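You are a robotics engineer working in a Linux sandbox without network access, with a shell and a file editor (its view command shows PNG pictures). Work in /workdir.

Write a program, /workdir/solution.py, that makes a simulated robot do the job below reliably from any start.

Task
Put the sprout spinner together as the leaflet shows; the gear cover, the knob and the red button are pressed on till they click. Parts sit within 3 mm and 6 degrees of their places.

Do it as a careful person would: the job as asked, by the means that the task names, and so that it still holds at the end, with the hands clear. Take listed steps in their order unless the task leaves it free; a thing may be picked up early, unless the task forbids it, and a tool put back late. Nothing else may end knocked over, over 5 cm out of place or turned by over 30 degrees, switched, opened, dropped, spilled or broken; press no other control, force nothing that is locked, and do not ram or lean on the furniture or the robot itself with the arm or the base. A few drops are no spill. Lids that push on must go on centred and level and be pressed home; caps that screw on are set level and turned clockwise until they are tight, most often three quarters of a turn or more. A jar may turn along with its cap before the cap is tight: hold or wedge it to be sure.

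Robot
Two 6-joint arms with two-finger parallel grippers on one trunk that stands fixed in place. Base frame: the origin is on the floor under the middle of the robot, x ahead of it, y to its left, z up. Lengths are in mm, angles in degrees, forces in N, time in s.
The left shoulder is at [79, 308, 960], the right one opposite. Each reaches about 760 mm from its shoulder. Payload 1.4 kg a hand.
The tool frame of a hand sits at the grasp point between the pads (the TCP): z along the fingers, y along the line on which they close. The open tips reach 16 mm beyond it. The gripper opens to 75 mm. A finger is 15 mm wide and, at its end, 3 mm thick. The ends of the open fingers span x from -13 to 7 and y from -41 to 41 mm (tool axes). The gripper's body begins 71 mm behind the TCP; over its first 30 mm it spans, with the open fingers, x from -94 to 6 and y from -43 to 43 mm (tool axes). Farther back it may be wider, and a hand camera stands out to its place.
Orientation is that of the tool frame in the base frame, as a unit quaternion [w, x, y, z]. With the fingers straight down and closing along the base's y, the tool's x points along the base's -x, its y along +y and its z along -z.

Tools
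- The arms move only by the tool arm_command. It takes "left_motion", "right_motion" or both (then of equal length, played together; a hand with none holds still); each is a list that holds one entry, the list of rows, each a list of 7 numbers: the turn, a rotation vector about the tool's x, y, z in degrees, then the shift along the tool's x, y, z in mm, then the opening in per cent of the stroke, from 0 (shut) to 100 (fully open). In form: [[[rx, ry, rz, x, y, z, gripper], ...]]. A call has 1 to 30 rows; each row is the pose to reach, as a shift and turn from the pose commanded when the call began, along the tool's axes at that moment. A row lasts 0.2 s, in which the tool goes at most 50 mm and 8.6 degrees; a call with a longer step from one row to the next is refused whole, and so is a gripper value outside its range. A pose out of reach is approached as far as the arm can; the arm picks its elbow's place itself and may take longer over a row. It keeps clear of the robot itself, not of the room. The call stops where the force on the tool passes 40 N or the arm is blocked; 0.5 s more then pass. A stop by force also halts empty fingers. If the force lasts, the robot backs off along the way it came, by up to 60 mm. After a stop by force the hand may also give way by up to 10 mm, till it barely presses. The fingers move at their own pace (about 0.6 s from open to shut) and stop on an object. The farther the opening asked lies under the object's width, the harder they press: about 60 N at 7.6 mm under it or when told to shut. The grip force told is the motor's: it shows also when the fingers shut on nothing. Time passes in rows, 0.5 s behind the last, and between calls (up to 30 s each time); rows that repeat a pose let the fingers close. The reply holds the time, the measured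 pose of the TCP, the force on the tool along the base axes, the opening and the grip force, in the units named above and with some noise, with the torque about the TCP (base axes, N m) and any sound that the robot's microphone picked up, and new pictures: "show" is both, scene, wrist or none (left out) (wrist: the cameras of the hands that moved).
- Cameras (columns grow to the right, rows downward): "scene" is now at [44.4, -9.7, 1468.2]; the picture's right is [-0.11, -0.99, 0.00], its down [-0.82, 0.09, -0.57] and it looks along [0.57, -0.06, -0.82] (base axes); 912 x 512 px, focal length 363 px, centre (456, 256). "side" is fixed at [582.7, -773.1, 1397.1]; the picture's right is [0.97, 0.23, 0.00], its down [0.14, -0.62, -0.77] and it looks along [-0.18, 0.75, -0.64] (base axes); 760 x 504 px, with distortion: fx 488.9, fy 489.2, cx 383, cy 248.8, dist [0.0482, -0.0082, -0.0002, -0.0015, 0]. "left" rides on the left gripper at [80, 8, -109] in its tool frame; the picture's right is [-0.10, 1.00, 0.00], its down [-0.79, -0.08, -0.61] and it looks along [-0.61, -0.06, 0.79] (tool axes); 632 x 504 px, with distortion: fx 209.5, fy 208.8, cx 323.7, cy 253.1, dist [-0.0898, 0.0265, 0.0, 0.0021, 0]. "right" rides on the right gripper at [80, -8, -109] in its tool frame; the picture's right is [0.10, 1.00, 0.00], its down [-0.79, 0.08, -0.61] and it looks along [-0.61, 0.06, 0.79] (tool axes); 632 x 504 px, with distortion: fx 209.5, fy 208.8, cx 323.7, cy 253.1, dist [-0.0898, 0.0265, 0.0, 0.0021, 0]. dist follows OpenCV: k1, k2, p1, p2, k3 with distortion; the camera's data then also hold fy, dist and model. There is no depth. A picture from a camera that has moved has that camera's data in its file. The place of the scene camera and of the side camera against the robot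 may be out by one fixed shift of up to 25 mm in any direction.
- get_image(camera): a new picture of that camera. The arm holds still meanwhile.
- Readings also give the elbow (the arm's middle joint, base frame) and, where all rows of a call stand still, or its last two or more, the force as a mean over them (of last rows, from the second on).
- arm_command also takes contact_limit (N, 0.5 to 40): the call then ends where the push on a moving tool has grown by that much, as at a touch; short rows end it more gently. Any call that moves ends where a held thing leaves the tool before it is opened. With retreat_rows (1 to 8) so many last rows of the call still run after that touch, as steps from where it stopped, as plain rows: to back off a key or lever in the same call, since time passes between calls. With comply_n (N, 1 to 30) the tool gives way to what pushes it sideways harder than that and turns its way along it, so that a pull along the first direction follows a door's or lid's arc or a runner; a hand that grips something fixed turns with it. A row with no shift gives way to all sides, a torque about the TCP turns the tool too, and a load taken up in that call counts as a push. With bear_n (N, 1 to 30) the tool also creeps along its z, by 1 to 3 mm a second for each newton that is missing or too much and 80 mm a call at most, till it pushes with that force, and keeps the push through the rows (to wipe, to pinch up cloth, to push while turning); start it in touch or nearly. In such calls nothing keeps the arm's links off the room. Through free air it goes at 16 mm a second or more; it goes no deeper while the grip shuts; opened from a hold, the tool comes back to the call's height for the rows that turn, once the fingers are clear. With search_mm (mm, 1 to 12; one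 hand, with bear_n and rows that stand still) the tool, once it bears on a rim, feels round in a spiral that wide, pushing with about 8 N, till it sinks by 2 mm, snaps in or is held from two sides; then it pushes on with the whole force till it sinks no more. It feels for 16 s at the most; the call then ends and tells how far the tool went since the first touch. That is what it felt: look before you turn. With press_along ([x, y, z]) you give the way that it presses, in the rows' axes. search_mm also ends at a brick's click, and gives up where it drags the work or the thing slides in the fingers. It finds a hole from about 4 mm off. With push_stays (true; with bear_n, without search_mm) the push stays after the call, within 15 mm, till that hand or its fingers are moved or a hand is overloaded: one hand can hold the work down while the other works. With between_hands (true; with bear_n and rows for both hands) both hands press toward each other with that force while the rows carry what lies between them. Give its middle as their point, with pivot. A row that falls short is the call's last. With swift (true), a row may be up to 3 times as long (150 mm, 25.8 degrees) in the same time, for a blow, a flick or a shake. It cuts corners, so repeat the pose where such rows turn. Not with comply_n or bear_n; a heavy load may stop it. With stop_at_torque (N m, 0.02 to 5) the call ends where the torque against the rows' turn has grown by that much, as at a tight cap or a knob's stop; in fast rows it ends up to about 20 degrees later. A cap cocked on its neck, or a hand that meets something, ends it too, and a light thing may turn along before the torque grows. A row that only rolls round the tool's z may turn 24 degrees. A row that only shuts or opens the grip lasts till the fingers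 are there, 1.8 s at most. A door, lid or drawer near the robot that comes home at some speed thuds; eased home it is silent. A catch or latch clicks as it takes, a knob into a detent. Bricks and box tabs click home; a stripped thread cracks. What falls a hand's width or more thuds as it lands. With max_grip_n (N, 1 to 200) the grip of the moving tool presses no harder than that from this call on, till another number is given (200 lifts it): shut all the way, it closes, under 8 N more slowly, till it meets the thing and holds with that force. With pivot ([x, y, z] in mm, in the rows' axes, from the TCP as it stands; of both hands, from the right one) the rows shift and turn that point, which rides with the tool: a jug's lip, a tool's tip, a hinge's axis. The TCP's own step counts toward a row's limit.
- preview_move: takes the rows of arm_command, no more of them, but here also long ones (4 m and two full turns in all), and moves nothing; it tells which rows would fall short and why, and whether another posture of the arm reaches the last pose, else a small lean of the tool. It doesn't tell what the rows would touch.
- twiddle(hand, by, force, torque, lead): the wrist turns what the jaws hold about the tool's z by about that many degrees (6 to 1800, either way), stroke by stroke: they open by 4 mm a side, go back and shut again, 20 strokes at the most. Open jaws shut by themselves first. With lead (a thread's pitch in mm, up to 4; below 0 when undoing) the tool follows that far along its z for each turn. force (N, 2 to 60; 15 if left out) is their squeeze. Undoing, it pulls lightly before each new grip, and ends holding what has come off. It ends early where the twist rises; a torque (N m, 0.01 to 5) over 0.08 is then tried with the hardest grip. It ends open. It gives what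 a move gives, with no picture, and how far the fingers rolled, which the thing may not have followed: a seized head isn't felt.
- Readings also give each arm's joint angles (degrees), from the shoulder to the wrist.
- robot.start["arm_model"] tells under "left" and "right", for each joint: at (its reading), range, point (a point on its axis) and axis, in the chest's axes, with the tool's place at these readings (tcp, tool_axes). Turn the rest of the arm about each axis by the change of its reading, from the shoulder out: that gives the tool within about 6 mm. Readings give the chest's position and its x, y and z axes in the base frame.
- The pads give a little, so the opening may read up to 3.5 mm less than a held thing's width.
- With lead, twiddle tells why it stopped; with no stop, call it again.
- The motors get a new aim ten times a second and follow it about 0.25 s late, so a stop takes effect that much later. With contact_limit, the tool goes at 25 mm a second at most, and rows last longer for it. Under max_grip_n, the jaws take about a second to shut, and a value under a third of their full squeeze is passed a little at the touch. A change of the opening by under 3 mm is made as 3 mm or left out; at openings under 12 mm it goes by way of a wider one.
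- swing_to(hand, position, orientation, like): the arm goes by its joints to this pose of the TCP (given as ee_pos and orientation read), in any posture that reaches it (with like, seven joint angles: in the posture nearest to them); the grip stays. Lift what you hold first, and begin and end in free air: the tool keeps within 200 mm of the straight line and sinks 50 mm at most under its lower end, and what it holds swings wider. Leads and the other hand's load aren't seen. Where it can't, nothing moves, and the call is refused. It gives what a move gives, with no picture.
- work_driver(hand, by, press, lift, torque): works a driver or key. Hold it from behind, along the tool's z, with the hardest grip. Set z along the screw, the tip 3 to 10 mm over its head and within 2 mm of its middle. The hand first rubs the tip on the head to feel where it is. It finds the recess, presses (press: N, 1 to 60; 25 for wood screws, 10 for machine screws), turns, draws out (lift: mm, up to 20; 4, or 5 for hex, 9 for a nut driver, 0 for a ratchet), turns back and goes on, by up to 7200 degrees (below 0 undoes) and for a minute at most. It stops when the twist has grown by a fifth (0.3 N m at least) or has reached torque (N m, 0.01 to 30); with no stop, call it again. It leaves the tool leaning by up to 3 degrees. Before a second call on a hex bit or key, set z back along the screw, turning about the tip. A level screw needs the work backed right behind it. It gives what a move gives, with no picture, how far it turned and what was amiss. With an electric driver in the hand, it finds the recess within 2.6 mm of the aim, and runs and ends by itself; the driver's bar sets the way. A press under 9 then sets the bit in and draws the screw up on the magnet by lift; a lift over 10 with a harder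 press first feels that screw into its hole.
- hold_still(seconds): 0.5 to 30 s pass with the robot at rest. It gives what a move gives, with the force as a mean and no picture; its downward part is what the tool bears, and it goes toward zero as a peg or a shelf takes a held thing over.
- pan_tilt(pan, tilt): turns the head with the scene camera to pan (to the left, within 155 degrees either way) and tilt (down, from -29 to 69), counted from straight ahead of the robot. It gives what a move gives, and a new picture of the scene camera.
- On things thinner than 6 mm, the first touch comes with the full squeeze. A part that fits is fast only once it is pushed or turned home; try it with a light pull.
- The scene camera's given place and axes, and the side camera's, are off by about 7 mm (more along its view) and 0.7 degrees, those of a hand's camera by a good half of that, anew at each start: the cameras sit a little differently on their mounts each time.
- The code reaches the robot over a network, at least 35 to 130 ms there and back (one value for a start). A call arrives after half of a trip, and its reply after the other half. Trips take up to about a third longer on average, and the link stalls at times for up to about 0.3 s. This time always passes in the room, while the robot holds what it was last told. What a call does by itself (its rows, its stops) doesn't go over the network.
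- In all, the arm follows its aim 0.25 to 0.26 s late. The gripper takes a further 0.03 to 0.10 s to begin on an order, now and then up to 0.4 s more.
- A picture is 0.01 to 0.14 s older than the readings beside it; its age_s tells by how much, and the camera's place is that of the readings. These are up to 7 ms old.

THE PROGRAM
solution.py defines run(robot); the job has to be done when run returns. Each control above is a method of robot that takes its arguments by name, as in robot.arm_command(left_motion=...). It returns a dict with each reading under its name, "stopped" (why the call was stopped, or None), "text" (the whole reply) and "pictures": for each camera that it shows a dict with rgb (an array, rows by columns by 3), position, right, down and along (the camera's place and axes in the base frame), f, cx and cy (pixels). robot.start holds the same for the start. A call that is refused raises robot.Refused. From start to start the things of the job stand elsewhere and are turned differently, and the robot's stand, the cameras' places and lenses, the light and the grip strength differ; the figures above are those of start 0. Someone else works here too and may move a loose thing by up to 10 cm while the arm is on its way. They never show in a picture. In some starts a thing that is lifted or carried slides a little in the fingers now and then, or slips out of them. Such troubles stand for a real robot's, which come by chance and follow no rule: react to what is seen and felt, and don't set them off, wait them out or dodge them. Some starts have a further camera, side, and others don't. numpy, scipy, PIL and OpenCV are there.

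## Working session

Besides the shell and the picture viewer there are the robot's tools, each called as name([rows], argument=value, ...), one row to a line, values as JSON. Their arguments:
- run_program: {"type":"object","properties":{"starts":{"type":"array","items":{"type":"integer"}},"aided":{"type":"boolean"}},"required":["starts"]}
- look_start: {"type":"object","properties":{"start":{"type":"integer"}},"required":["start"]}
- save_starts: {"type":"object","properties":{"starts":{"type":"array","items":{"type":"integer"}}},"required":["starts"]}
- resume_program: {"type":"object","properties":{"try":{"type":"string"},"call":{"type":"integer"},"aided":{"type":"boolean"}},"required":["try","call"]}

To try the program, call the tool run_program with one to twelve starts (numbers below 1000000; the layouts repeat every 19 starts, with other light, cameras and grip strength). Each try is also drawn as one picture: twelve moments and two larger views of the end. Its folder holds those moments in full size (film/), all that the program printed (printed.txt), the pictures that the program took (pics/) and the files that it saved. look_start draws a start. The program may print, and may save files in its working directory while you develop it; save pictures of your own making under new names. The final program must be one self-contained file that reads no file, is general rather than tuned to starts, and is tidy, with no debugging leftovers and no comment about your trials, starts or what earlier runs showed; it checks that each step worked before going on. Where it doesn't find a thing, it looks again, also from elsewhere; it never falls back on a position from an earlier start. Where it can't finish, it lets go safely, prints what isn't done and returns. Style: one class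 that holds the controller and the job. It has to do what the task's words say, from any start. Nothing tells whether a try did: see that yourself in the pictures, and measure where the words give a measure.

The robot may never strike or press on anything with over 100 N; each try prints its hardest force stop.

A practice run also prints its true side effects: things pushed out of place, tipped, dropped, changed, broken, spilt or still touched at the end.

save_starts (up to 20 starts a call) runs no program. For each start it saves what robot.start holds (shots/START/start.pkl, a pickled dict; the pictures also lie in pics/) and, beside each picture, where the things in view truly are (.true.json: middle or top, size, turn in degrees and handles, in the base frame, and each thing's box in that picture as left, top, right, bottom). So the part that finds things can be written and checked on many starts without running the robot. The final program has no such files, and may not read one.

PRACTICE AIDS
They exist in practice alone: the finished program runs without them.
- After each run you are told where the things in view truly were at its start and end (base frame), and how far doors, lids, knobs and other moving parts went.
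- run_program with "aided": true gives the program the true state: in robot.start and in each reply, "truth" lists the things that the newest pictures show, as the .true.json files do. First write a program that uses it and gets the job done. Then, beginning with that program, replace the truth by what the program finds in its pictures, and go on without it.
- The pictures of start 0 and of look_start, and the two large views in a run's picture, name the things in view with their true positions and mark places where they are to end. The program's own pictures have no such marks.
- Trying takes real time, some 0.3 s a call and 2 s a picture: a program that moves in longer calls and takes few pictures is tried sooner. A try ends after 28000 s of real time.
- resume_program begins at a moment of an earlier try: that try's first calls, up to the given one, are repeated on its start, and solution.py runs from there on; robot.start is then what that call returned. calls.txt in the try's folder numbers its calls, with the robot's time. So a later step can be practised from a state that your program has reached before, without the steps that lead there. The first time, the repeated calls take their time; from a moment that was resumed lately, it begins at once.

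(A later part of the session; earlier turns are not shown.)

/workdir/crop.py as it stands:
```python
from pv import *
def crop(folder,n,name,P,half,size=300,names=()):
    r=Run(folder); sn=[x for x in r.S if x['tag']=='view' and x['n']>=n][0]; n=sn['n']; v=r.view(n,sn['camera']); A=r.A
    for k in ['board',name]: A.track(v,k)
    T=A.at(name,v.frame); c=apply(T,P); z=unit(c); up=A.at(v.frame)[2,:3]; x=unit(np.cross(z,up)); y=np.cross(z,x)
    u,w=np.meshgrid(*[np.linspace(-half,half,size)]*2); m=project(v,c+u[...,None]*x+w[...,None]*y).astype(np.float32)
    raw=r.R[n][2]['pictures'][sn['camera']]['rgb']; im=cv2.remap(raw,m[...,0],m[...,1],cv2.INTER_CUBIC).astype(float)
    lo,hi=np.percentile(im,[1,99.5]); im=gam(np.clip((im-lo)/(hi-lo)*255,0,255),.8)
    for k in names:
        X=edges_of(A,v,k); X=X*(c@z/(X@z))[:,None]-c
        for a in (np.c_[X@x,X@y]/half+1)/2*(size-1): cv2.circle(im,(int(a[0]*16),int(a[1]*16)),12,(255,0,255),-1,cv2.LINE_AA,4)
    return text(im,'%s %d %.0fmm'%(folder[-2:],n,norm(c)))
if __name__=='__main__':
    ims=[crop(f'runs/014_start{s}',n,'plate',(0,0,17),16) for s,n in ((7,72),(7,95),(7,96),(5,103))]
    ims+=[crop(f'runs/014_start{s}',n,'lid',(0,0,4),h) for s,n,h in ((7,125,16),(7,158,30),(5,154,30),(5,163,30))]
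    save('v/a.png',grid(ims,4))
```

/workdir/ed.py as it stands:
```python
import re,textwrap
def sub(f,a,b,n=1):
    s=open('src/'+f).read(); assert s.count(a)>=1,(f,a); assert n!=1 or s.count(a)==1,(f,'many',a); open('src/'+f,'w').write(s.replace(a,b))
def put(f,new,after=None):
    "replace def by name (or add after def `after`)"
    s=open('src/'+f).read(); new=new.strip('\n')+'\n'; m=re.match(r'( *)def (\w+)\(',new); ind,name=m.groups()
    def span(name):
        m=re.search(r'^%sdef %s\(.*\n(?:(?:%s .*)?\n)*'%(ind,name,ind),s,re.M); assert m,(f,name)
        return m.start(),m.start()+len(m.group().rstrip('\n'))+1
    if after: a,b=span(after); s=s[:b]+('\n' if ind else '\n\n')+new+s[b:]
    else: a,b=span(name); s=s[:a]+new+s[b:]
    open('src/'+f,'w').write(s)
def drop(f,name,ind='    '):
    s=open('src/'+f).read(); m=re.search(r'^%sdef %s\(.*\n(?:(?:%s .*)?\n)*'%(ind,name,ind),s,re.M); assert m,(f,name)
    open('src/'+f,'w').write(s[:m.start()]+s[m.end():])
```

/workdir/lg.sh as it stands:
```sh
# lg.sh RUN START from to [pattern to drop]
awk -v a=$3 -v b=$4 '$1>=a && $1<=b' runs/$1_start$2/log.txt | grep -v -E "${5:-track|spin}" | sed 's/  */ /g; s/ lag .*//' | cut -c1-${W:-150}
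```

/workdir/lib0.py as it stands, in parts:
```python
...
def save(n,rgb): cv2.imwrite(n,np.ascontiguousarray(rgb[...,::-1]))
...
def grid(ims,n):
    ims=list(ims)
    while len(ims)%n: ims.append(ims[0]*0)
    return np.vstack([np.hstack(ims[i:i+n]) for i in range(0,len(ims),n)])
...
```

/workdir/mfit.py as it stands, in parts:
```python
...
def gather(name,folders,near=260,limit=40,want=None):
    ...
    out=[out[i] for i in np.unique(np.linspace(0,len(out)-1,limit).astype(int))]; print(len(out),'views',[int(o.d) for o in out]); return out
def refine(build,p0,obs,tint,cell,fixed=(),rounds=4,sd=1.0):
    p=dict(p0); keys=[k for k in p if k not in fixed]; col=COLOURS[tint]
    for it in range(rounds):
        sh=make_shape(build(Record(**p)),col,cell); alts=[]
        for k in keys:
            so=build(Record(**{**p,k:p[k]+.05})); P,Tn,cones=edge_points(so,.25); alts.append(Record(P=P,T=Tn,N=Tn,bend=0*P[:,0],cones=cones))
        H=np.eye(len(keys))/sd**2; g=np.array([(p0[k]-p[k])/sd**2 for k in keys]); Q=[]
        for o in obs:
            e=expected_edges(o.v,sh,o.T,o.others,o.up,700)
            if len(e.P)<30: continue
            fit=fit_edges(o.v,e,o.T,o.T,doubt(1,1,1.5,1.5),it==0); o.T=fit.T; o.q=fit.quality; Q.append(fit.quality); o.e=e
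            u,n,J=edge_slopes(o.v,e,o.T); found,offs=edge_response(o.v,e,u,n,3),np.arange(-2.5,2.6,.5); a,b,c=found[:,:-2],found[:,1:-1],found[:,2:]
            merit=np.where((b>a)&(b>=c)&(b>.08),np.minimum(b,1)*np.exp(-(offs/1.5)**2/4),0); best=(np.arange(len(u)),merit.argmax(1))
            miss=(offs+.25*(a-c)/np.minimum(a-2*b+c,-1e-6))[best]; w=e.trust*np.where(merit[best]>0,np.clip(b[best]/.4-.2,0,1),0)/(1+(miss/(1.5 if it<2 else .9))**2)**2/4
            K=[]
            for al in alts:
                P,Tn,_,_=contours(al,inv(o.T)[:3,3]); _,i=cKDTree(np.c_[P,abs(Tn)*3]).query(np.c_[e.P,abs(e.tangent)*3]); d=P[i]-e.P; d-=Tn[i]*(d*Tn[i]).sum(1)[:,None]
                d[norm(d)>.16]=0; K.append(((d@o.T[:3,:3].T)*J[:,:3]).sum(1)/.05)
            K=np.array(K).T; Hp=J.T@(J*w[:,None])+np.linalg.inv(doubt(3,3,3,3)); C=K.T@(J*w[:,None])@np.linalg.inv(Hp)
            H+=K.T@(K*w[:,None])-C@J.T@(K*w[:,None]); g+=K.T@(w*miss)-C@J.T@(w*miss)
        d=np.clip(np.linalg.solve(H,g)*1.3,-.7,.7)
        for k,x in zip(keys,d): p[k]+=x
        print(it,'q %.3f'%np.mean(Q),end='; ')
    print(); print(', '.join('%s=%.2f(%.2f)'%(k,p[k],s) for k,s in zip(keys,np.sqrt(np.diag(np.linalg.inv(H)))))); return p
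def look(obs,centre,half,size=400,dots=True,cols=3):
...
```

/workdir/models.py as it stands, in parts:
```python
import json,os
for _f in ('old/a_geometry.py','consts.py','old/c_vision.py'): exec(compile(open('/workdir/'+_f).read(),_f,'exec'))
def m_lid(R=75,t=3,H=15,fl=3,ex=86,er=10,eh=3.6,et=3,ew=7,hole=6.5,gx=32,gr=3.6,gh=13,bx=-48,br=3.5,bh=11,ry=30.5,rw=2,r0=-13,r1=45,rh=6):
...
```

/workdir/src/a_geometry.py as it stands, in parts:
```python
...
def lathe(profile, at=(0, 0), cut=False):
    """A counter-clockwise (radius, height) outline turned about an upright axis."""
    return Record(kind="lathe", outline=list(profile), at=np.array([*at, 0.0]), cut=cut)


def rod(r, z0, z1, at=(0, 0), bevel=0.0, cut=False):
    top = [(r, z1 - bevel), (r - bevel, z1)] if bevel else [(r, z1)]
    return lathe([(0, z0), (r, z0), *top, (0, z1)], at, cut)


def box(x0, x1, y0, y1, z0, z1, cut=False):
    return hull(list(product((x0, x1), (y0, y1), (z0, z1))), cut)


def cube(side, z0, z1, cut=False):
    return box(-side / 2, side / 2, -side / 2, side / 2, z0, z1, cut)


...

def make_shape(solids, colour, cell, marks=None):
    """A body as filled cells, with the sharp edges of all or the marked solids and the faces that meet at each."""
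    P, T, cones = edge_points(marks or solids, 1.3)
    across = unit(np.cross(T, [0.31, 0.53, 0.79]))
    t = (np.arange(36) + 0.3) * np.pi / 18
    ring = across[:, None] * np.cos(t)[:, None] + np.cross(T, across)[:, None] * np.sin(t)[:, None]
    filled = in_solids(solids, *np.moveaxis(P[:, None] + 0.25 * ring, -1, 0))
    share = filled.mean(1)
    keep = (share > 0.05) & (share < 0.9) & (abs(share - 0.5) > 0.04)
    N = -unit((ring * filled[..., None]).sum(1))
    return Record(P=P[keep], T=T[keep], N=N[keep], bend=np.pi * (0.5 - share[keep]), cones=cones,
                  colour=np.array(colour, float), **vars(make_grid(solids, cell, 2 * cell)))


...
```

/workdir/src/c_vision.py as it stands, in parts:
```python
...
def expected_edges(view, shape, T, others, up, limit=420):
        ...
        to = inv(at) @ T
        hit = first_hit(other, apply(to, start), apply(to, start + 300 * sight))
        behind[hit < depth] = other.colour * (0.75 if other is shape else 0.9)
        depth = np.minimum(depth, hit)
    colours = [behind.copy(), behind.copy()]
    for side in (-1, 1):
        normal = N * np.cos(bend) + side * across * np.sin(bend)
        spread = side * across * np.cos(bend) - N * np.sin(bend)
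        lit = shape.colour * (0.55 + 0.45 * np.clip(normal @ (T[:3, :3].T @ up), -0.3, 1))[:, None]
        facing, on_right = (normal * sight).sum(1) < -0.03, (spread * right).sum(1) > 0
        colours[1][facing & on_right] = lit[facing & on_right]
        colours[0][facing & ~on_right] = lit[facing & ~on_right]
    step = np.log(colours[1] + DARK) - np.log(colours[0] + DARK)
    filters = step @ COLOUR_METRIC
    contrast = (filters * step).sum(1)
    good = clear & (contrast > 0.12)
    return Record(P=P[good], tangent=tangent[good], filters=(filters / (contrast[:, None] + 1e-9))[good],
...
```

```bash
cd /workdir; n=$(grep -n "FIT gear cover" runs/015_start5/log.txt | cut -d: -f2 | awk '{print $1}'); W=175 bash lg.sh 015 5 $n 300 'track|spin|settle'
```

```text
209 square large gear [ 49.09 16.36 32.73 -65.45] [0.16 0.16 0.16 0.15] (421.0 -49.7 839.3 y140.8 t0.2)
209 SEATED large gear True (-0.4 -0.1 -0.3 y-129.7 t0.1) bowl (421.3 -18.5 759.3 y-89.6 t0.1)
209 FIT gear cover
212 IDENT gear cover True (394.5 157.7 757.7 y-105.1 t0.1) trials ['0.82/0.69 t1', '0.63/0.54 t0', '0.81/0.69 t1', '0.31/0.32 t180', '0.30/0.31 t180'] 0.4s
212 PLAN gear cover left cost 0.2 pitch 20/20 yaw -105/-90 w 58.0 to (421.1 -40.0 839.2 y-89.5 t0.1) 0.0s
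212 TAKE gear cover
217 glide -15.6 went -15.7 over -0.1 F [-0.2 0.1 0.6] 
217 descend left -0.9
218 grip 0 w 56.7 f 58.0
218 load gear cover [-1.47 0.08 -1.02 -0.27 -0.64 0.51] w 56.7 
219 glide 22.0 went 16.3 over -7.2 F [ 0.2 -0.4 -1.6] 
219 load gear cover [-1.69 0.1 -0.97 -0.05 -0.95 0.24] w 56.7 
219 INSERT gear cover
220 load gear cover [-1.78 0.03 -0.94 -0.06 -0.89 0.17] w 56.7 (0.4 -1.4 28.8 y0.1 t0.8) sd [0.5 0.3 0.5 0.5 0.4 0.4]
227 load gear cover [-1.91 -0.02 -0.82 0.01 -0.89 0.19] w 56.7 (-0.1 -0.1 21.3 y0.0 t0.2) sd [0.4 0.2 0.4 0.4 0.3 0.3]
228 glide -8.3 went -7.7 over 0.6 F [ 1.6 -0.6 0.5] (0.2 -0.1 13.6 y0.0 t0.1)
229 glide -5.0 went -4.7 over 0.9 F [ 0.8 -1.6 1.1] (0.5 -0.2 8.9 y0.1 t0.2)
230 glide -5.0 went -3.2 over 2.6 F [ 2.8 -2. 2.6] (1.2 -0.0 5.7 y0.1 t0.3)
231 glide -5.0 went -0.4 over 7.2 F [ 1.9 -0.3 2.7] (1.4 0.4 5.3 y0.2 t0.7)
232 load gear cover [-2.09 0.12 -0.75 -0.15 -0.66 0.01] w 56.7 (2.1 0.3 5.2 y0.3 t0.7) sd [0.4 0.3 0.4 0.6 0.5 0.5]
233 !! None ['heard: snap']
234 push 6 [-0.1 2. 5.3] False (1.9 -0.9 -2.3 y0.2 t0.1) sd [0.5 0.3 0.5 0.6 0.5 0.5]
235 glide -5.0 went -0.3 over 4.3 F [ 1.1 -0.6 0.8] (2.4 -1.0 -2.7 y0.2 t0.1)
236 glide -4.7 went -0.2 over 8.8 F [-0.5 0. 2.5] (2.4 -0.4 -2.9 y0.2 t0.3)
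237 load gear cover [-2.21 0.16 -0.73 0.04 -0.69 0.16] w 56.7 (3.2 -0.2 -2.9 y0.2 t0.4) sd [0.5 0.3 0.4 0.6 0.5 0.6]
239 push 10 [ 1.7 -1.2 12.2] False (3.7 -0.8 -2.9 y0.3 t0.5) sd [0.5 0.3 0.4 0.6 0.5 0.6]
241 push 16 [-3.4 2.9 16.3] False (3.7 -0.4 -2.9 y0.2 t0.7) sd [0.5 0.4 0.5 0.6 0.5 0.6]
243 push 22 [-1. 1.3 22. ] False (4.0 -0.4 -3.3 y0.4 t0.6) sd [0.5 0.4 0.6 0.6 0.5 0.6]
245 push 28 [ 1.3 -1.9 27.7] False (4.0 -0.4 -3.0 y0.4 t0.6) sd [0.5 0.4 0.7 0.6 0.5 0.6]
246 glide 5.5 went 0.5 over 3.5 F [ 1.2 -0.1 1.7] (4.2 0.0 -2.5 y0.4 t0.5)
247 grip 65.7 w 65.7 f 0.0
248 glide 30.0 went 25.7 over -2.0 F [ 0. 1.2 -0.2] 
249 SEATED gear cover True (0.7 -2.0 -0.2 y2.8 t1.7) bowl (421.4 -17.7 758.8 y-89.5 t0.1)
249 FIT crank
252 IDENT crank True (405.0 -347.0 758.1 y-152.6 t0.1) trials ['0.91/0.73 t0', '0.91/0.73 t0', '0.31/0.57 t175', '0.26/0.45 t54'] 0.3s
252 PLAN crank right cost 12.6 pitch 10/10 yaw 72/-84 w 24.0 to (421.1 -48.7 858.5 y50.8 t0.2) 0.1s
252 PLAN crank right cost 10.2 pitch 10/10 yaw 12/30 w 24.0 to (410.9 -333.7 758.1 y-135.0 t0.0) 0.1s
252 TAKE crank
257 glide -16.8 went -17.7 over -0.8 F [0.4 0.1 1. ] 
257 descend left -1.7
258 grip 0 w 22.6 f 58.0
258 load crank [ 3.72 0.16 -2.36 1.08 -1.17 -8.03] w 22.6 
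259 glide 22.0 went 16.4 over -6.9 F [-0.3 0.2 -0.7] 
259 load crank [ 3.84 0.2 -2.49 1.05 -1.43 -8.03] w 22.6 
259 INSERT crank
261 load crank [ 3.96 0.12 -2.75 1.08 -1.27 -8.23] w 22.6 (2.3 4.8 23.0 y-86.1 t0.6) sd [0.4 0.4 0.9 0.7 0.6 0.5]
268 load crank [ 4.02 0.1 -2.74 1. -1.1 -8.34] w 22.6 (2.4 2.2 14.2 y-86.0 t1.0) sd [0.4 0.4 0.8 0.6 0.6 0.5]
275 load crank [ 4.08 0.08 -2.78 0.95 -1. -8.43] w 22.6 (3.5 1.8 13.0 y-85.9 t1.0) sd [0.4 0.3 0.7 0.5 0.5 0.4]
282 load crank [ 4.09 0.08 -2.77 0.91 -0.96 -8.49] w 22.6 (3.0 1.6 14.5 y-86.1 t0.7) sd [0.3 0.3 0.7 0.5 0.5 0.4]
283 glide -8.1 went -5.4 over 2.7 F [0.1 0.2 2.9] (3.0 0.7 9.1 y-85.9 t0.9)
284 glide -5.0 went -0.5 over 7.2 F [ 0.7 -0.7 4.3] (3.0 -0.7 8.7 y-86.1 t1.3)
285 twist 14 over 7.5 (4.1 -2.0 9.1 y-83.4 t2.0)
286 load crank [ 4.09 0.07 -2.78 0.8 -0.78 -8.8 ] w 22.6 (2.9 -1.3 9.1 y-83.3 t2.2) sd [0.4 0.4 0.7 0.8 0.8 0.7]
288 push 6 [-1.7 -0.9 7.3] False (2.6 -1.1 8.9 y-83.8 t2.4) sd [0.4 0.4 0.7 0.8 0.8 0.7]
289 load crank [ 4.13 0.11 -2.71 0.85 -0.56 -8.94] w 22.6 (2.5 -1.2 8.9 y-83.7 t2.6) sd [0.4 0.4 0.6 0.8 0.8 0.7]
290 glide 18.7 went 6.8 over -4.7 F [-1.6 -0.6 -0.8] (3.5 3.3 15.6 y-83.6 t1.1)
291 load crank [ 4.14 0.1 -2.76 0.78 -0.49 -9.04] w 22.6 (3.5 3.2 15.4 y-83.5 t1.2) sd [0.3 0.3 0.6 0.7 0.7 0.5]
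298 load crank [ 4.18 0.12 -2.74 0.77 -0.39 -9.1 ] w 22.6 (3.5 2.2 14.2 y-85.2 t0.8) sd [0.3 0.3 0.6 0.6 0.6 0.5]
```

```bash
cd /workdir && W=150 bash lg.sh 015 7 235 265 'track|spin|settle' | tail -28;  W=150 bash lg.sh 015 14 225 265 'track|spin|settle' | tail -20
```

```text
240 glide -16.3 went -16.9 over -0.5 F [-0.3 -0.3 1.3] 
240 descend left -1.4
241 grip 0 w 56.6 f 58.3
241 load gear cover [-3.1 -0.33 0.92 0.02 -0.5 -0.05] w 56.6 
242 glide 22.0 went 16.0 over -7.1 F [-0.5 -0.2 -1.4] 
242 load gear cover [-2.69 -0.29 0.95 -0.16 -1.27 -0.1 ] w 56.6 
242 INSERT gear cover
243 load gear cover [-2.53 -0.3 0.95 -0.01 -1.32 -0.17] w 56.6 (-1.1 -0.9 29.2 y-0.0 t0.4) sd [0.7 0.3 0.6 0.4 0.4 0.4]
246 load gear cover [-2.43 -0.27 0.88 0.01 -1.33 -0.19] w 56.6 (-0.1 -0.0 20.8 y-0.5 t0.2) sd [0.6 0.2 0.5 0.4 0.3 0.3]
247 glide -7.8 went -5.8 over 1.9 F [0.8 0.2 0.5] (1.0 0.6 15.0 y-0.4 t0.3)
248 glide -5.0 went -3.5 over 3.5 F [ 0.3 -1. 0.6] (1.4 1.5 11.5 y-0.3 t0.5)
249 glide -5.0 went -7.0 over 1.4 F [ 1.3 -0.7 -0.1] (1.0 -0.1 4.4 y-0.4 t0.2)
250 glide -5.0 went -1.0 over 5.4 F [-0.9 1.2 2.3] (0.3 1.3 3.5 y-0.3 t0.4)
251 glide -3.6 went -0.2 over 8.8 F [ 1.5 -0.7 2.9] (2.5 1.5 3.3 y-0.3 t1.0)
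252 load gear cover [-2.23 -0.17 0.76 0.25 -1.13 -0.22] w 56.6 (3.0 1.4 3.6 y-0.4 t0.7) sd [0.6 0.3 0.5 0.6 0.5 0.5]
254 push 10 [ 0.8 0.4 11.2] False (2.9 1.5 3.6 y-0.0 t0.9) sd [0.6 0.3 0.5 0.6 0.5 0.5]
256 push 16 [ 0. -1. 15.7] False (3.0 1.7 3.7 y-0.0 t0.9) sd [0.6 0.3 0.6 0.6 0.5 0.5]
258 push 22 [ 0.7 0.1 20.9] False (2.8 1.7 3.9 y-0.0 t0.9) sd [0.6 0.4 0.7 0.6 0.5 0.5]
260 push 28 [-0.9 0.8 26.2] False (3.4 1.3 3.2 y-0.2 t0.9) sd [0.6 0.4 0.8 0.6 0.5 0.5]
261 glide 5.3 went 2.3 over 5.3 F [-2.4 1.4 -0.2] (1.8 -0.0 5.5 y-0.2 t0.6)
262 grip 65.6 w 65.7 f 0.1
263 glide 30.0 went 29.3 over 4.6 F [-2.5 2.3 -0.7] 
264 SEATED gear cover False (2.4 1.8 2.0 y-0.7 t7.5) bowl (437.1 -7.3 756.1 y-90.0 t0.1)
264 >>> the gear cover does not sit right
264 >>> not done: the gear cover
265 END {'basket': '(436.5 -7.7 763.0 y-179.9 t0.9)', 'gear cover': '(438.6 -31.4 838.9 y-90.7 t7.5)', 'bowl': '(437.1 -7.3 756.1 y-90.0 t0.1)', 'plat
225 glide -5.5 went -2.5 over 3.0 F [ 1. -0.7 0.1] (-0.1 0.2 16.0 y-0.0 t0.1)
226 glide -5.0 went -6.0 over 2.0 F [ 1. -0.1 0.4] (-0.1 -0.3 10.0 y-0.0 t0.1)
227 glide -5.0 went -3.5 over 3.5 F [ 1.4 0.2 -0.4] (0.4 0.2 6.5 y0.0 t0.2)
228 glide -5.0 went -1.7 over 6.8 F [ 1.4 -0.2 1.8] (0.8 -0.0 4.8 y0.0 t0.3)
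229 glide -3.0 went -0.2 over 9.5 F [ 2.7 -1.4 4. ] (1.3 0.9 4.5 y-0.0 t0.5)
230 load gear cover [-1.53 -0.07 0.77 0.1 -0.7 0.15] w 56.8 (1.8 0.8 4.6 y-0.1 t0.5) sd [0.4 0.3 0.4 0.5 0.4 0.5]
232 push 6 [ 0.9 -1.1 8.2] False (2.0 0.8 4.3 y0.1 t0.5) sd [0.4 0.3 0.4 0.5 0.5 0.5]
233 load gear cover [-1.65 -0.1 0.91 0.15 -0.76 0.21] w 56.8 (2.3 0.8 4.4 y-0.1 t0.6) sd [0.4 0.3 0.4 0.6 0.5 0.5]
235 push 10 [-1.2 1.5 10.2] False (2.4 1.2 4.4 y0.0 t0.8) sd [0.4 0.3 0.4 0.6 0.5 0.5]
237 push 16 [ 0.3 0. 14.8] False (3.7 0.2 1.7 y0.0 t0.7) sd [0.4 0.3 0.5 0.6 0.5 0.5]
239 push 22 [ 1.3 -0.3 20.5] False (1.9 1.1 1.9 y0.3 t0.6) sd [0.5 0.4 0.5 0.6 0.5 0.5]
241 push 28 [ 1.4 -0.2 26.3] False (3.1 0.2 1.9 y0.0 t0.9) sd [0.5 0.4 0.6 0.6 0.5 0.5]
242 glide 3.6 went 0.1 over 3.1 F [-1.5 1.5 -0.3] (2.9 -0.1 2.0 y0.0 t0.9)
243 grip 65.8 w 65.8 f 0.1
244 glide 30.0 went 25.1 over -1.7 F [-0.1 0. -1.3] 
245 SEATED gear cover False (2.2 2.8 1.9 y0.4 t7.8) bowl (435.7 11.4 758.2 y-89.0 t0.1)
245 >>> the gear cover does not sit right
245 >>> not done: the gear cover
246 END {'gear cover': '(438.3 -12.8 840.8 y-88.7 t7.8)', 'button': '(553.6 348.2 756.9 y0.0 t0.0)', 'lid': '(435.1 11.0 834.9 y-89.1 t0.1)', 'crank':
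```

```bash
cd /workdir && cat > t26.py <<'E'
from crop import *
ims=[]
for s,ns in ((5,(227,232,237,249)),(7,(246,252,264)),(14,(224,230,233,245))):
    for n in ns: ims.append(crop(f'runs/015_start{s}',n,'lid',(21,0,14),52,370))
save('v/a.png',grid(ims,4))
E
python t26.py
```

```text
(no output)
```

View /workdir/v/a.png

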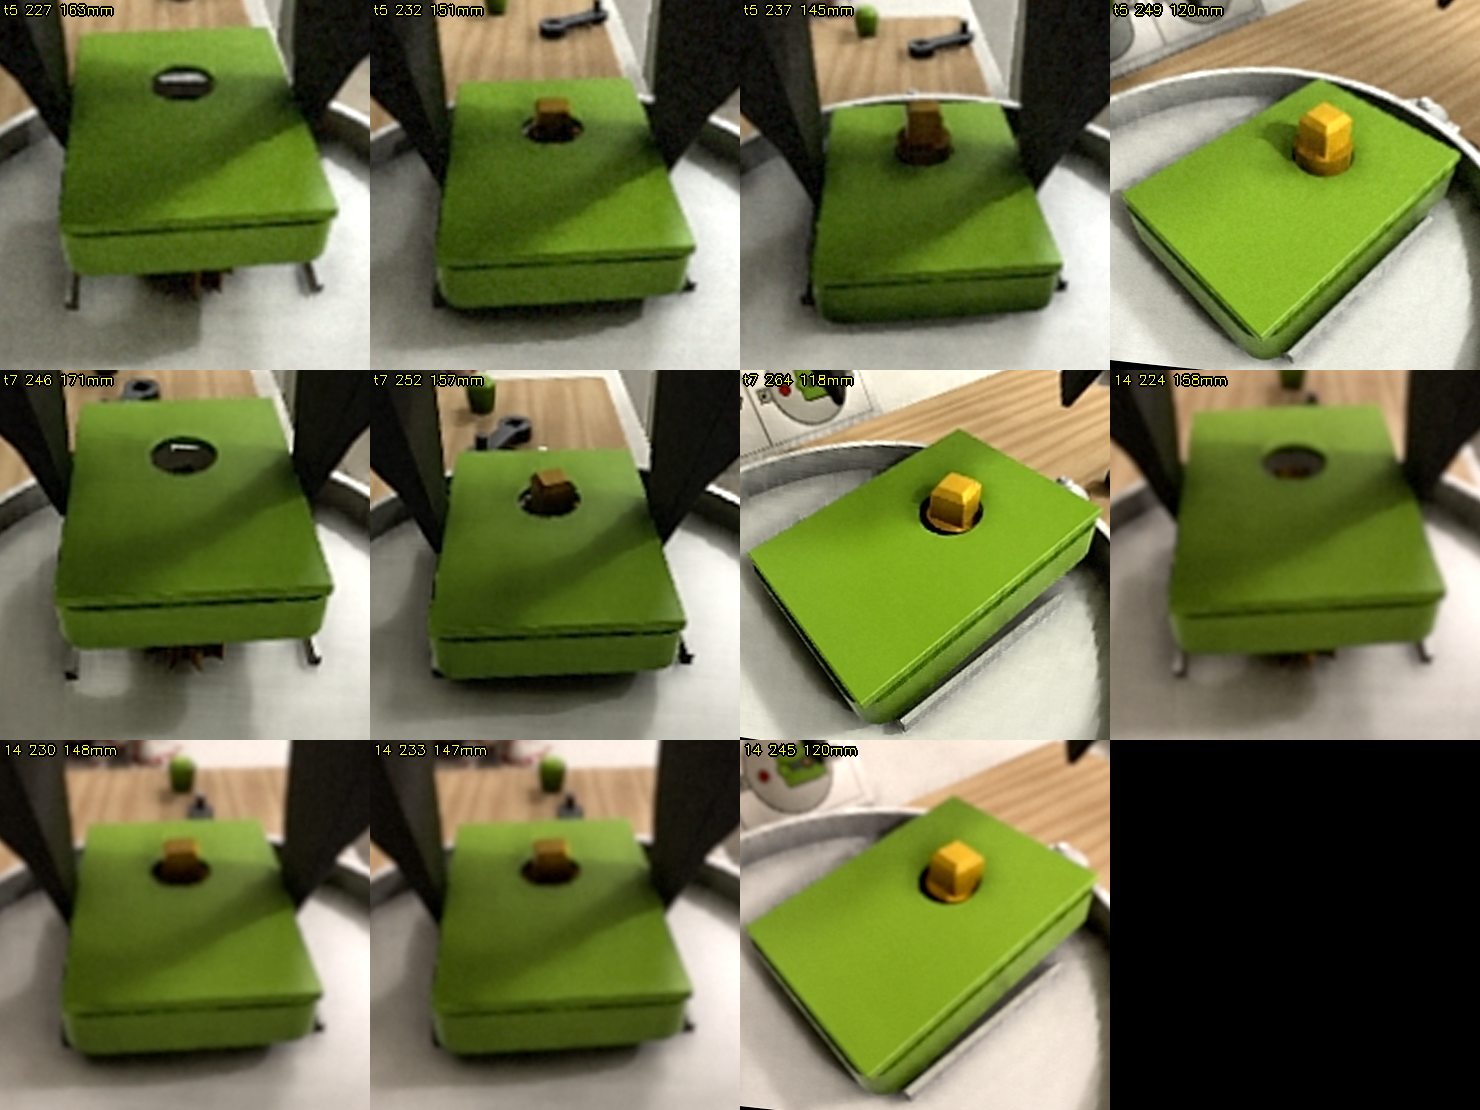

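```bash
cd /workdir && grep -h -E "IDENT|square " runs/015_start{19,21}/log.txt | cut -c1-75 | tail -24 | awk '{print $1,$2,$3,$4}' | tr '\n' ';'; cat > t26.py <<'E'
from crop import *
ims=[]
for s in (19,21):
    r=Run(f'runs/015_start{s}'); ids=[x for x in r.S if x['tag']=='identify' and x['n']>14]
    for name,c,h in (('gear cover',(0,0,8),52),):
        n0=[x['n'] for x in ids if x['name']==name][-1]
        ns=[x['n'] for x in r.S if x['tag']=='view' and x['n']>n0][:4]
        ims+=[crop(f'runs/015_start{s}',n,name,c,h,500) for n in ns[1:]]
save('v/a.png',grid(ims,3))
E
python t26.py
```

```text
8 IDENT basket True;8 IDENT plate True;8 IDENT gear cover;12 IDENT lid True;12 IDENT bowl True;12 IDENT crank True;15 IDENT large gear;17 square large gear;23 IDENT crank True;29 IDENT knob True;36 IDENT button True;42 IDENT gear cover;8 IDENT basket True;8 IDENT plate True;8 IDENT gear cover;12 IDENT lid True;12 IDENT bowl True;12 IDENT crank True;15 IDENT large gear;17 square large gear;23 IDENT crank True;29 IDENT knob True;36 IDENT button True;43 IDENT gear cover;
```

View /workdir/v/a.png

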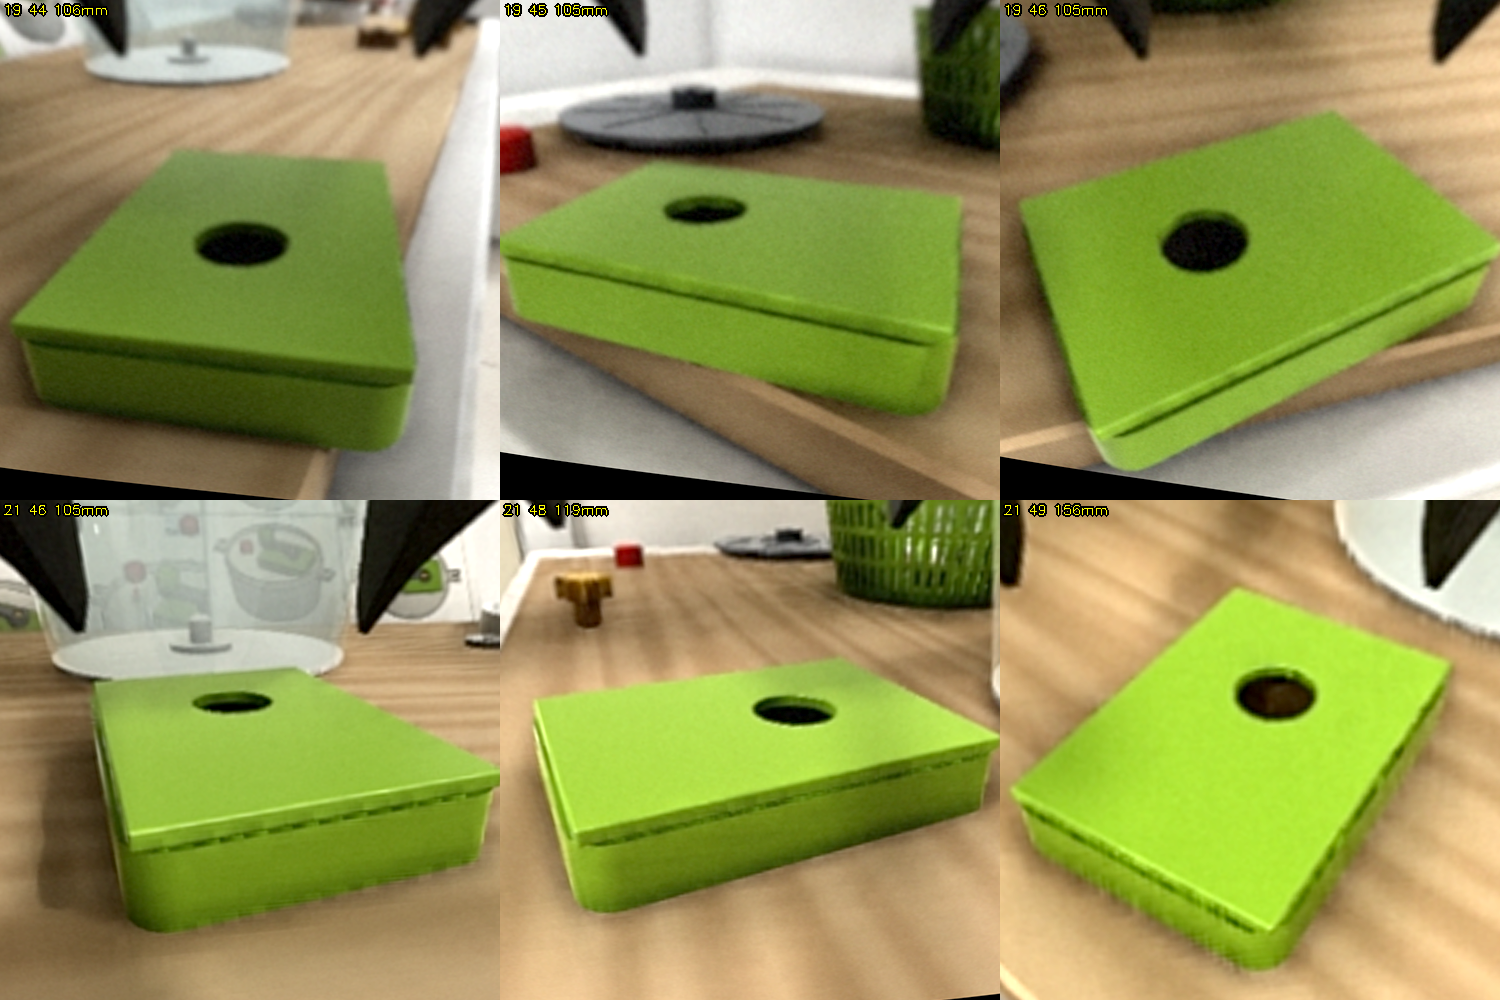

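```bash
cd /workdir && cat > t26.py <<'E'
from crop import *
ims=[]
for name,c,h in (('large gear',(0,0,14),28),('crank',(21,0,10),38),('knob',(0,0,13),18),('button',(0,0,8),15)):
  for s,ks in ((19,(0,2)),(21,(0,1,2))):
    r=Run(f'runs/015_start{s}'); ids=[x for x in r.S if x['tag'] in('identify','square') and x['n']>14]
    n0=[x['n'] for x in ids if x['name']==name][-1]
    ns=[x['n'] for x in r.S if x['tag']=='view' and x['n']>n0][:4]
    ims+=[crop(f'runs/015_start{s}',ns[k],name,c,h,320) for k in ks]
save('v/a.png',grid(ims,5))
E
python t26.py
```

```text
(no output)
```

View /workdir/v/a.png

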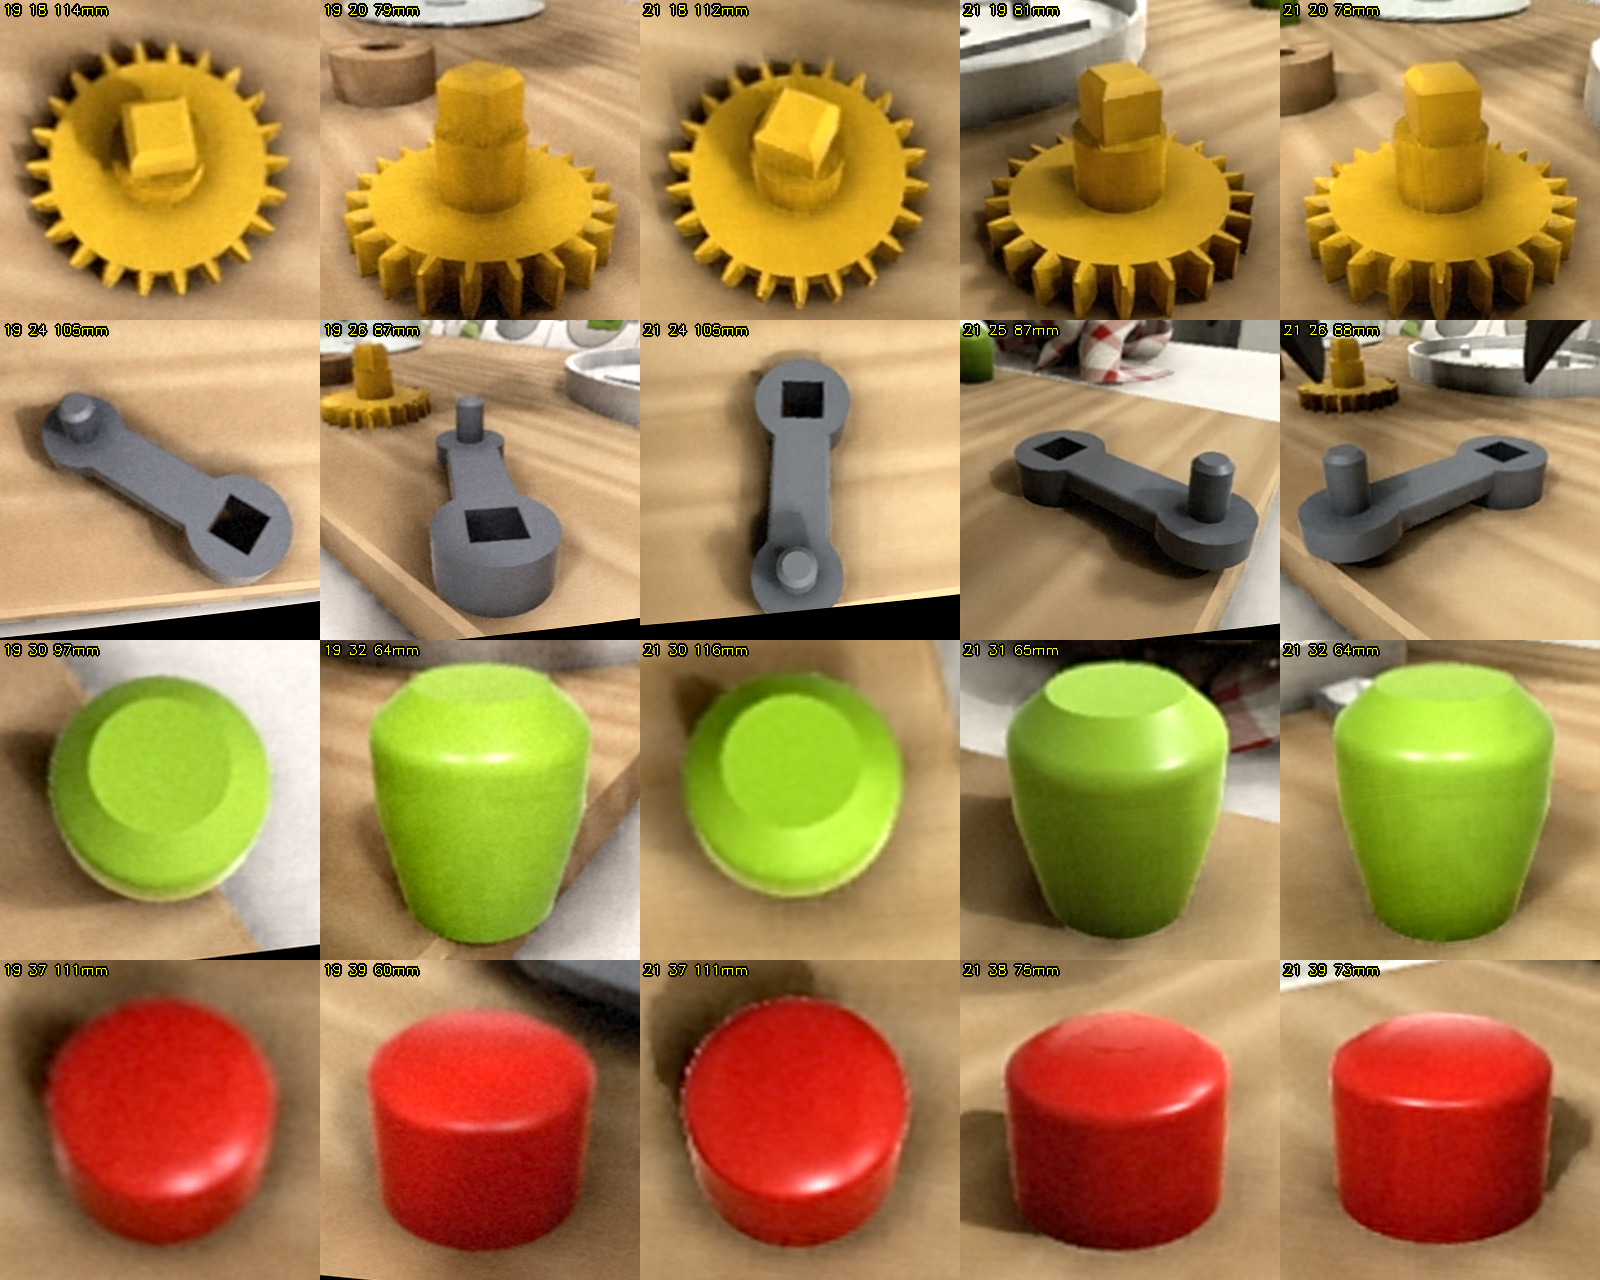

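```bash
cd /workdir && grep -h -E "square large|IDENT large" runs/015_start*/log.txt | cut -c1-130; python - <<'E'
from ed import *
f='a_geometry.py'
sub(f,'def make_shape(solids, colour, cell, marks=None):','def make_shape(solids, colour, cell, marks=None, shading=0.45):')
sub(f,'colour=np.array(colour, float), **vars','colour=np.array(colour, float), shading=shading, **vars')
sub('c_vision.py','lit = shape.colour * (0.55 + 0.45 * np.clip(normal @ (T[:3, :3].T @ up), -0.3, 1))[:, None]','lit = shape.colour * (1 - shape.shading * np.minimum(1 - normal @ (T[:3, :3].T @ up), 1.3))[:, None]')
put(f,'''
def slab(x, y, radius, z0, z1):
    """A box of these half sizes with round upright corners."""
    corners = list(product((radius - x, x - radius), (radius - y, y - radius)))
    return [box(-x, x, radius - y, y - radius, z0, z1), box(radius - x, x - radius, -y, y, z0, z1),
            *[rod(radius, z0, z1, at) for at in corners]]
''',after='cube')
E
sed -i 's/def refine(build,p0,obs,tint,cell,fixed=(),rounds=4,sd=1.0):/def refine(build,p0,obs,tint,cell,fixed=(),rounds=4,sd=1.0,shading=.45):/; s/sh=make_shape(build(Record(\*\*p)),col,cell)/sh=make_shape(build(Record(**p)),col,cell,None,shading)/' mfit.py
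cat > m3.py <<'E'
from mfit import *
F=sorted(glob.glob('runs/015_start19')+glob.glob('runs/015_start2*')); G=F+['runs/015_start5','runs/015_start7','runs/015_start14']; ims=[]
def pick(obs,c,h): o=sorted(obs,key=lambda o:o.d); return look([o[1],o[len(o)//2],o[len(o)//3]],c,h,400)
w=sys.argv[1]
if w=='a':
    obs=gather('gear cover',G,165,36)
    def build(p): return [*slab(p.x,p.y,p.cr,0,p.t),box(-40,40,-p.w,p.w,p.t,p.h),box(-36,36,-25,25,0,p.t,True),rod(p.r,p.t-1,p.h,(p.hx,0),cut=True)]
    refine(build,dict(x=39.8,y=28.7,cr=5.5,t=13,w=29,h=15,r=8.2,hx=10.3),obs,'green',.4,(),5,shading=.08); ims+=pick(obs,(0,0,8),52)
    obs=gather('crank',G,150,36)
    def build(p): return [rod(p.hr,0,p.h),box(0,44,-p.w,p.w,p.z,p.h2),rod(p.er,p.z,p.h2,(44,0)),rod(p.pr,p.h2,p.pz,(44,0),bevel=p.b),cube(p.sq,0,p.h,True)]
    refine(build,dict(hr=12,h=11.7,w=6.7,z=5.9,h2=11.7,er=9.9,pr=3.8,pz=23,b=1,sq=10.6),obs,'grey',.3,(),5); ims+=pick(obs,(21,0,10),40)
else:
    obs=gather('knob',F,130,30)
    def build(p): return [lathe([(0,0),(p.r0,0),(p.r1,p.z1),(11.5,p.z2),(p.r3,p.h),(0,p.h)])]
    refine(build,dict(r0=8.3,r1=10.7,z1=12,z2=21,r3=7.2,h=26),obs,'green',.3,(),6,shading=.08); ims+=pick(obs,(0,0,13),18)
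    obs=gather('button',F,130,30)
    def build(p): return [lathe([(0,0),(10,0),(10,p.z1),(p.r,p.z2),(0,p.h)])]
    refine(build,dict(z1=12.2,r=6,z2=14.3,h=15),obs,'red',.3,(),6,shading=.08); ims+=pick(obs,(0,0,8),15)
save(f'v/{w}.png',grid(ims,3))
E
(python m3.py a > a.out 2>&1 & python m3.py b > b.out 2>&1; wait); cat a.out b.out; python -c "
import cv2,numpy as np
cv2.imwrite('v/a.png',cv2.resize(np.hstack([cv2.imread('v/a.png'),cv2.imread('v/b.png')]),None,fx=.75,fy=.75,interpolation=cv2.INTER_AREA))"
```

```text
155 IDENT large gear True (508.8 -321.6 757.3 y37.8 t0.1) trials ['0.54/0.44 t1', '0.52/0.42 t2', '0.05/0.44 t177', '0.03/0.19 t70
157    square large gear [ 49.09 -32.73 -16.36  81.82] [0.18 0.16 0.16 0.16] (509.1 -321.5 757.3 y86.9 t0.2)
187    square large gear [  0.   -81.82  32.73  16.36] [0.2  0.18 0.18 0.17] (435.5 -21.3 839.1 y91.3 t0.1)
 15 IDENT large gear True (475.9 -242.9 756.3 y11.8 t0.3) trials ['0.50/0.41 t1', '0.50/0.41 t2', '0.05/0.43 t176', '0.02/0.20 t70
 17    square large gear [-81.82   0.    49.09  81.82] [0.18 0.18 0.17 0.17] (476.1 -243.4 756.0 y-69.9 t0.3)
 15 IDENT large gear True (406.3 -242.4 755.5 y67.2 t0.1) trials ['0.52/0.43 t1', '0.52/0.43 t2', '0.05/0.42 t177', '0.02/0.20 t69
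 17    square large gear [49.09 65.45 16.36  0.  ] [0.17 0.17 0.17 0.17] (406.4 -242.6 755.4 y116.4 t0.1)
 15 IDENT large gear True (444.7 -381.3 753.7 y6.6 t37.0) trials ['0.18/0.15 t4', '0.21/0.24 t37', '0.18/0.22 t35'] 0.8s
 17    square large gear [  0.   -81.82  16.36  81.82] [0.21 0.2  0.19 0.19] (444.1 -380.8 753.5 y5.8 t37.2)
184 IDENT large gear True (445.7 -267.3 759.1 y79.7 t0.3) trials ['0.46/0.37 t3', '0.46/0.36 t5', '0.05/0.37 t178', '0.02/0.17 t71
186    square large gear [-32.73  65.45  49.09 -16.36] [0.21 0.2  0.18 0.18] (445.9 -267.5 758.9 y46.8 t0.3)
209    square large gear [ 49.09  16.36  32.73 -65.45] [0.16 0.16 0.16 0.15] (421.0 -49.7 839.3 y140.8 t0.2)
202 IDENT large gear True (434.2 -176.6 755.7 y-89.5 t0.2) trials ['0.54/0.44 t1', '0.54/0.43 t1', '0.05/0.43 t177'] 0.5s
204    square large gear [-16.36  49.09 -32.73  32.73] [0.2  0.18 0.18 0.18] (434.0 -176.5 755.7 y-105.8 t0.2)
231    square large gear [ 16.36 -65.45 -81.82 -49.09] [0.2  0.18 0.16 0.16] (436.1 -39.5 836.9 y-160.9 t0.1)
36 views [133, 133, 105, 105, 137, 157, 119, 137, 133, 105, 107, 133, 160, 152, 135, 160, 151, 151, 151, 122, 137, 157, 157, 136, 156, 159, 159, 135, 134, 146, 146, 146, 147, 147, 147, 122]
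0 q 0.578; 1 q 0.614; 2 q 0.626; 3 q 0.593; 4 q 0.571; 
x=39.87(0.10), y=28.95(0.08), cr=5.71(0.13), t=13.71(0.19), w=28.73(0.03), h=14.43(0.14), r=7.89(0.10), hx=9.98(0.14)
36 views [146, 136, 103, 86, 131, 134, 103, 87, 137, 138, 87, 103, 135, 133, 135, 140, 140, 140, 139, 139, 139, 139, 139, 139, 139, 139, 139, 139, 124, 122, 149, 120, 136, 137, 123, 141]
0 q 0.586; 1 q 0.588; 2 q 0.587; 3 q 0.587; 4 q 0.585; 
hr=11.97(0.05), h=11.21(0.19), w=6.72(0.06), z=5.32(0.31), h2=10.74(0.21), er=10.02(0.06), pr=3.91(0.06), pz=22.81(0.30), b=1.05(0.24), sq=10.58(0.12)
8 views [96, 64, 64, 65, 115, 65, 64, 66]
0 q 0.700; 1 q 0.733; 2 q 0.754; 3 q 0.753; 4 q 0.755; 5 q 0.757; 
r0=8.48(0.20), r1=11.04(0.17), z1=12.23(0.72), z2=21.55(0.42), r3=7.20(0.39), h=26.22(0.39)
8 views [111, 76, 60, 76, 111, 75, 73, 75]
0 q 0.731; 1 q 0.664; 2 q 0.708; 3 q 0.747; 4 q 0.764; 5 q 0.748; 
z1=12.67(0.52), r=6.03(0.93), z2=14.36(0.67), h=14.99(0.99)
```

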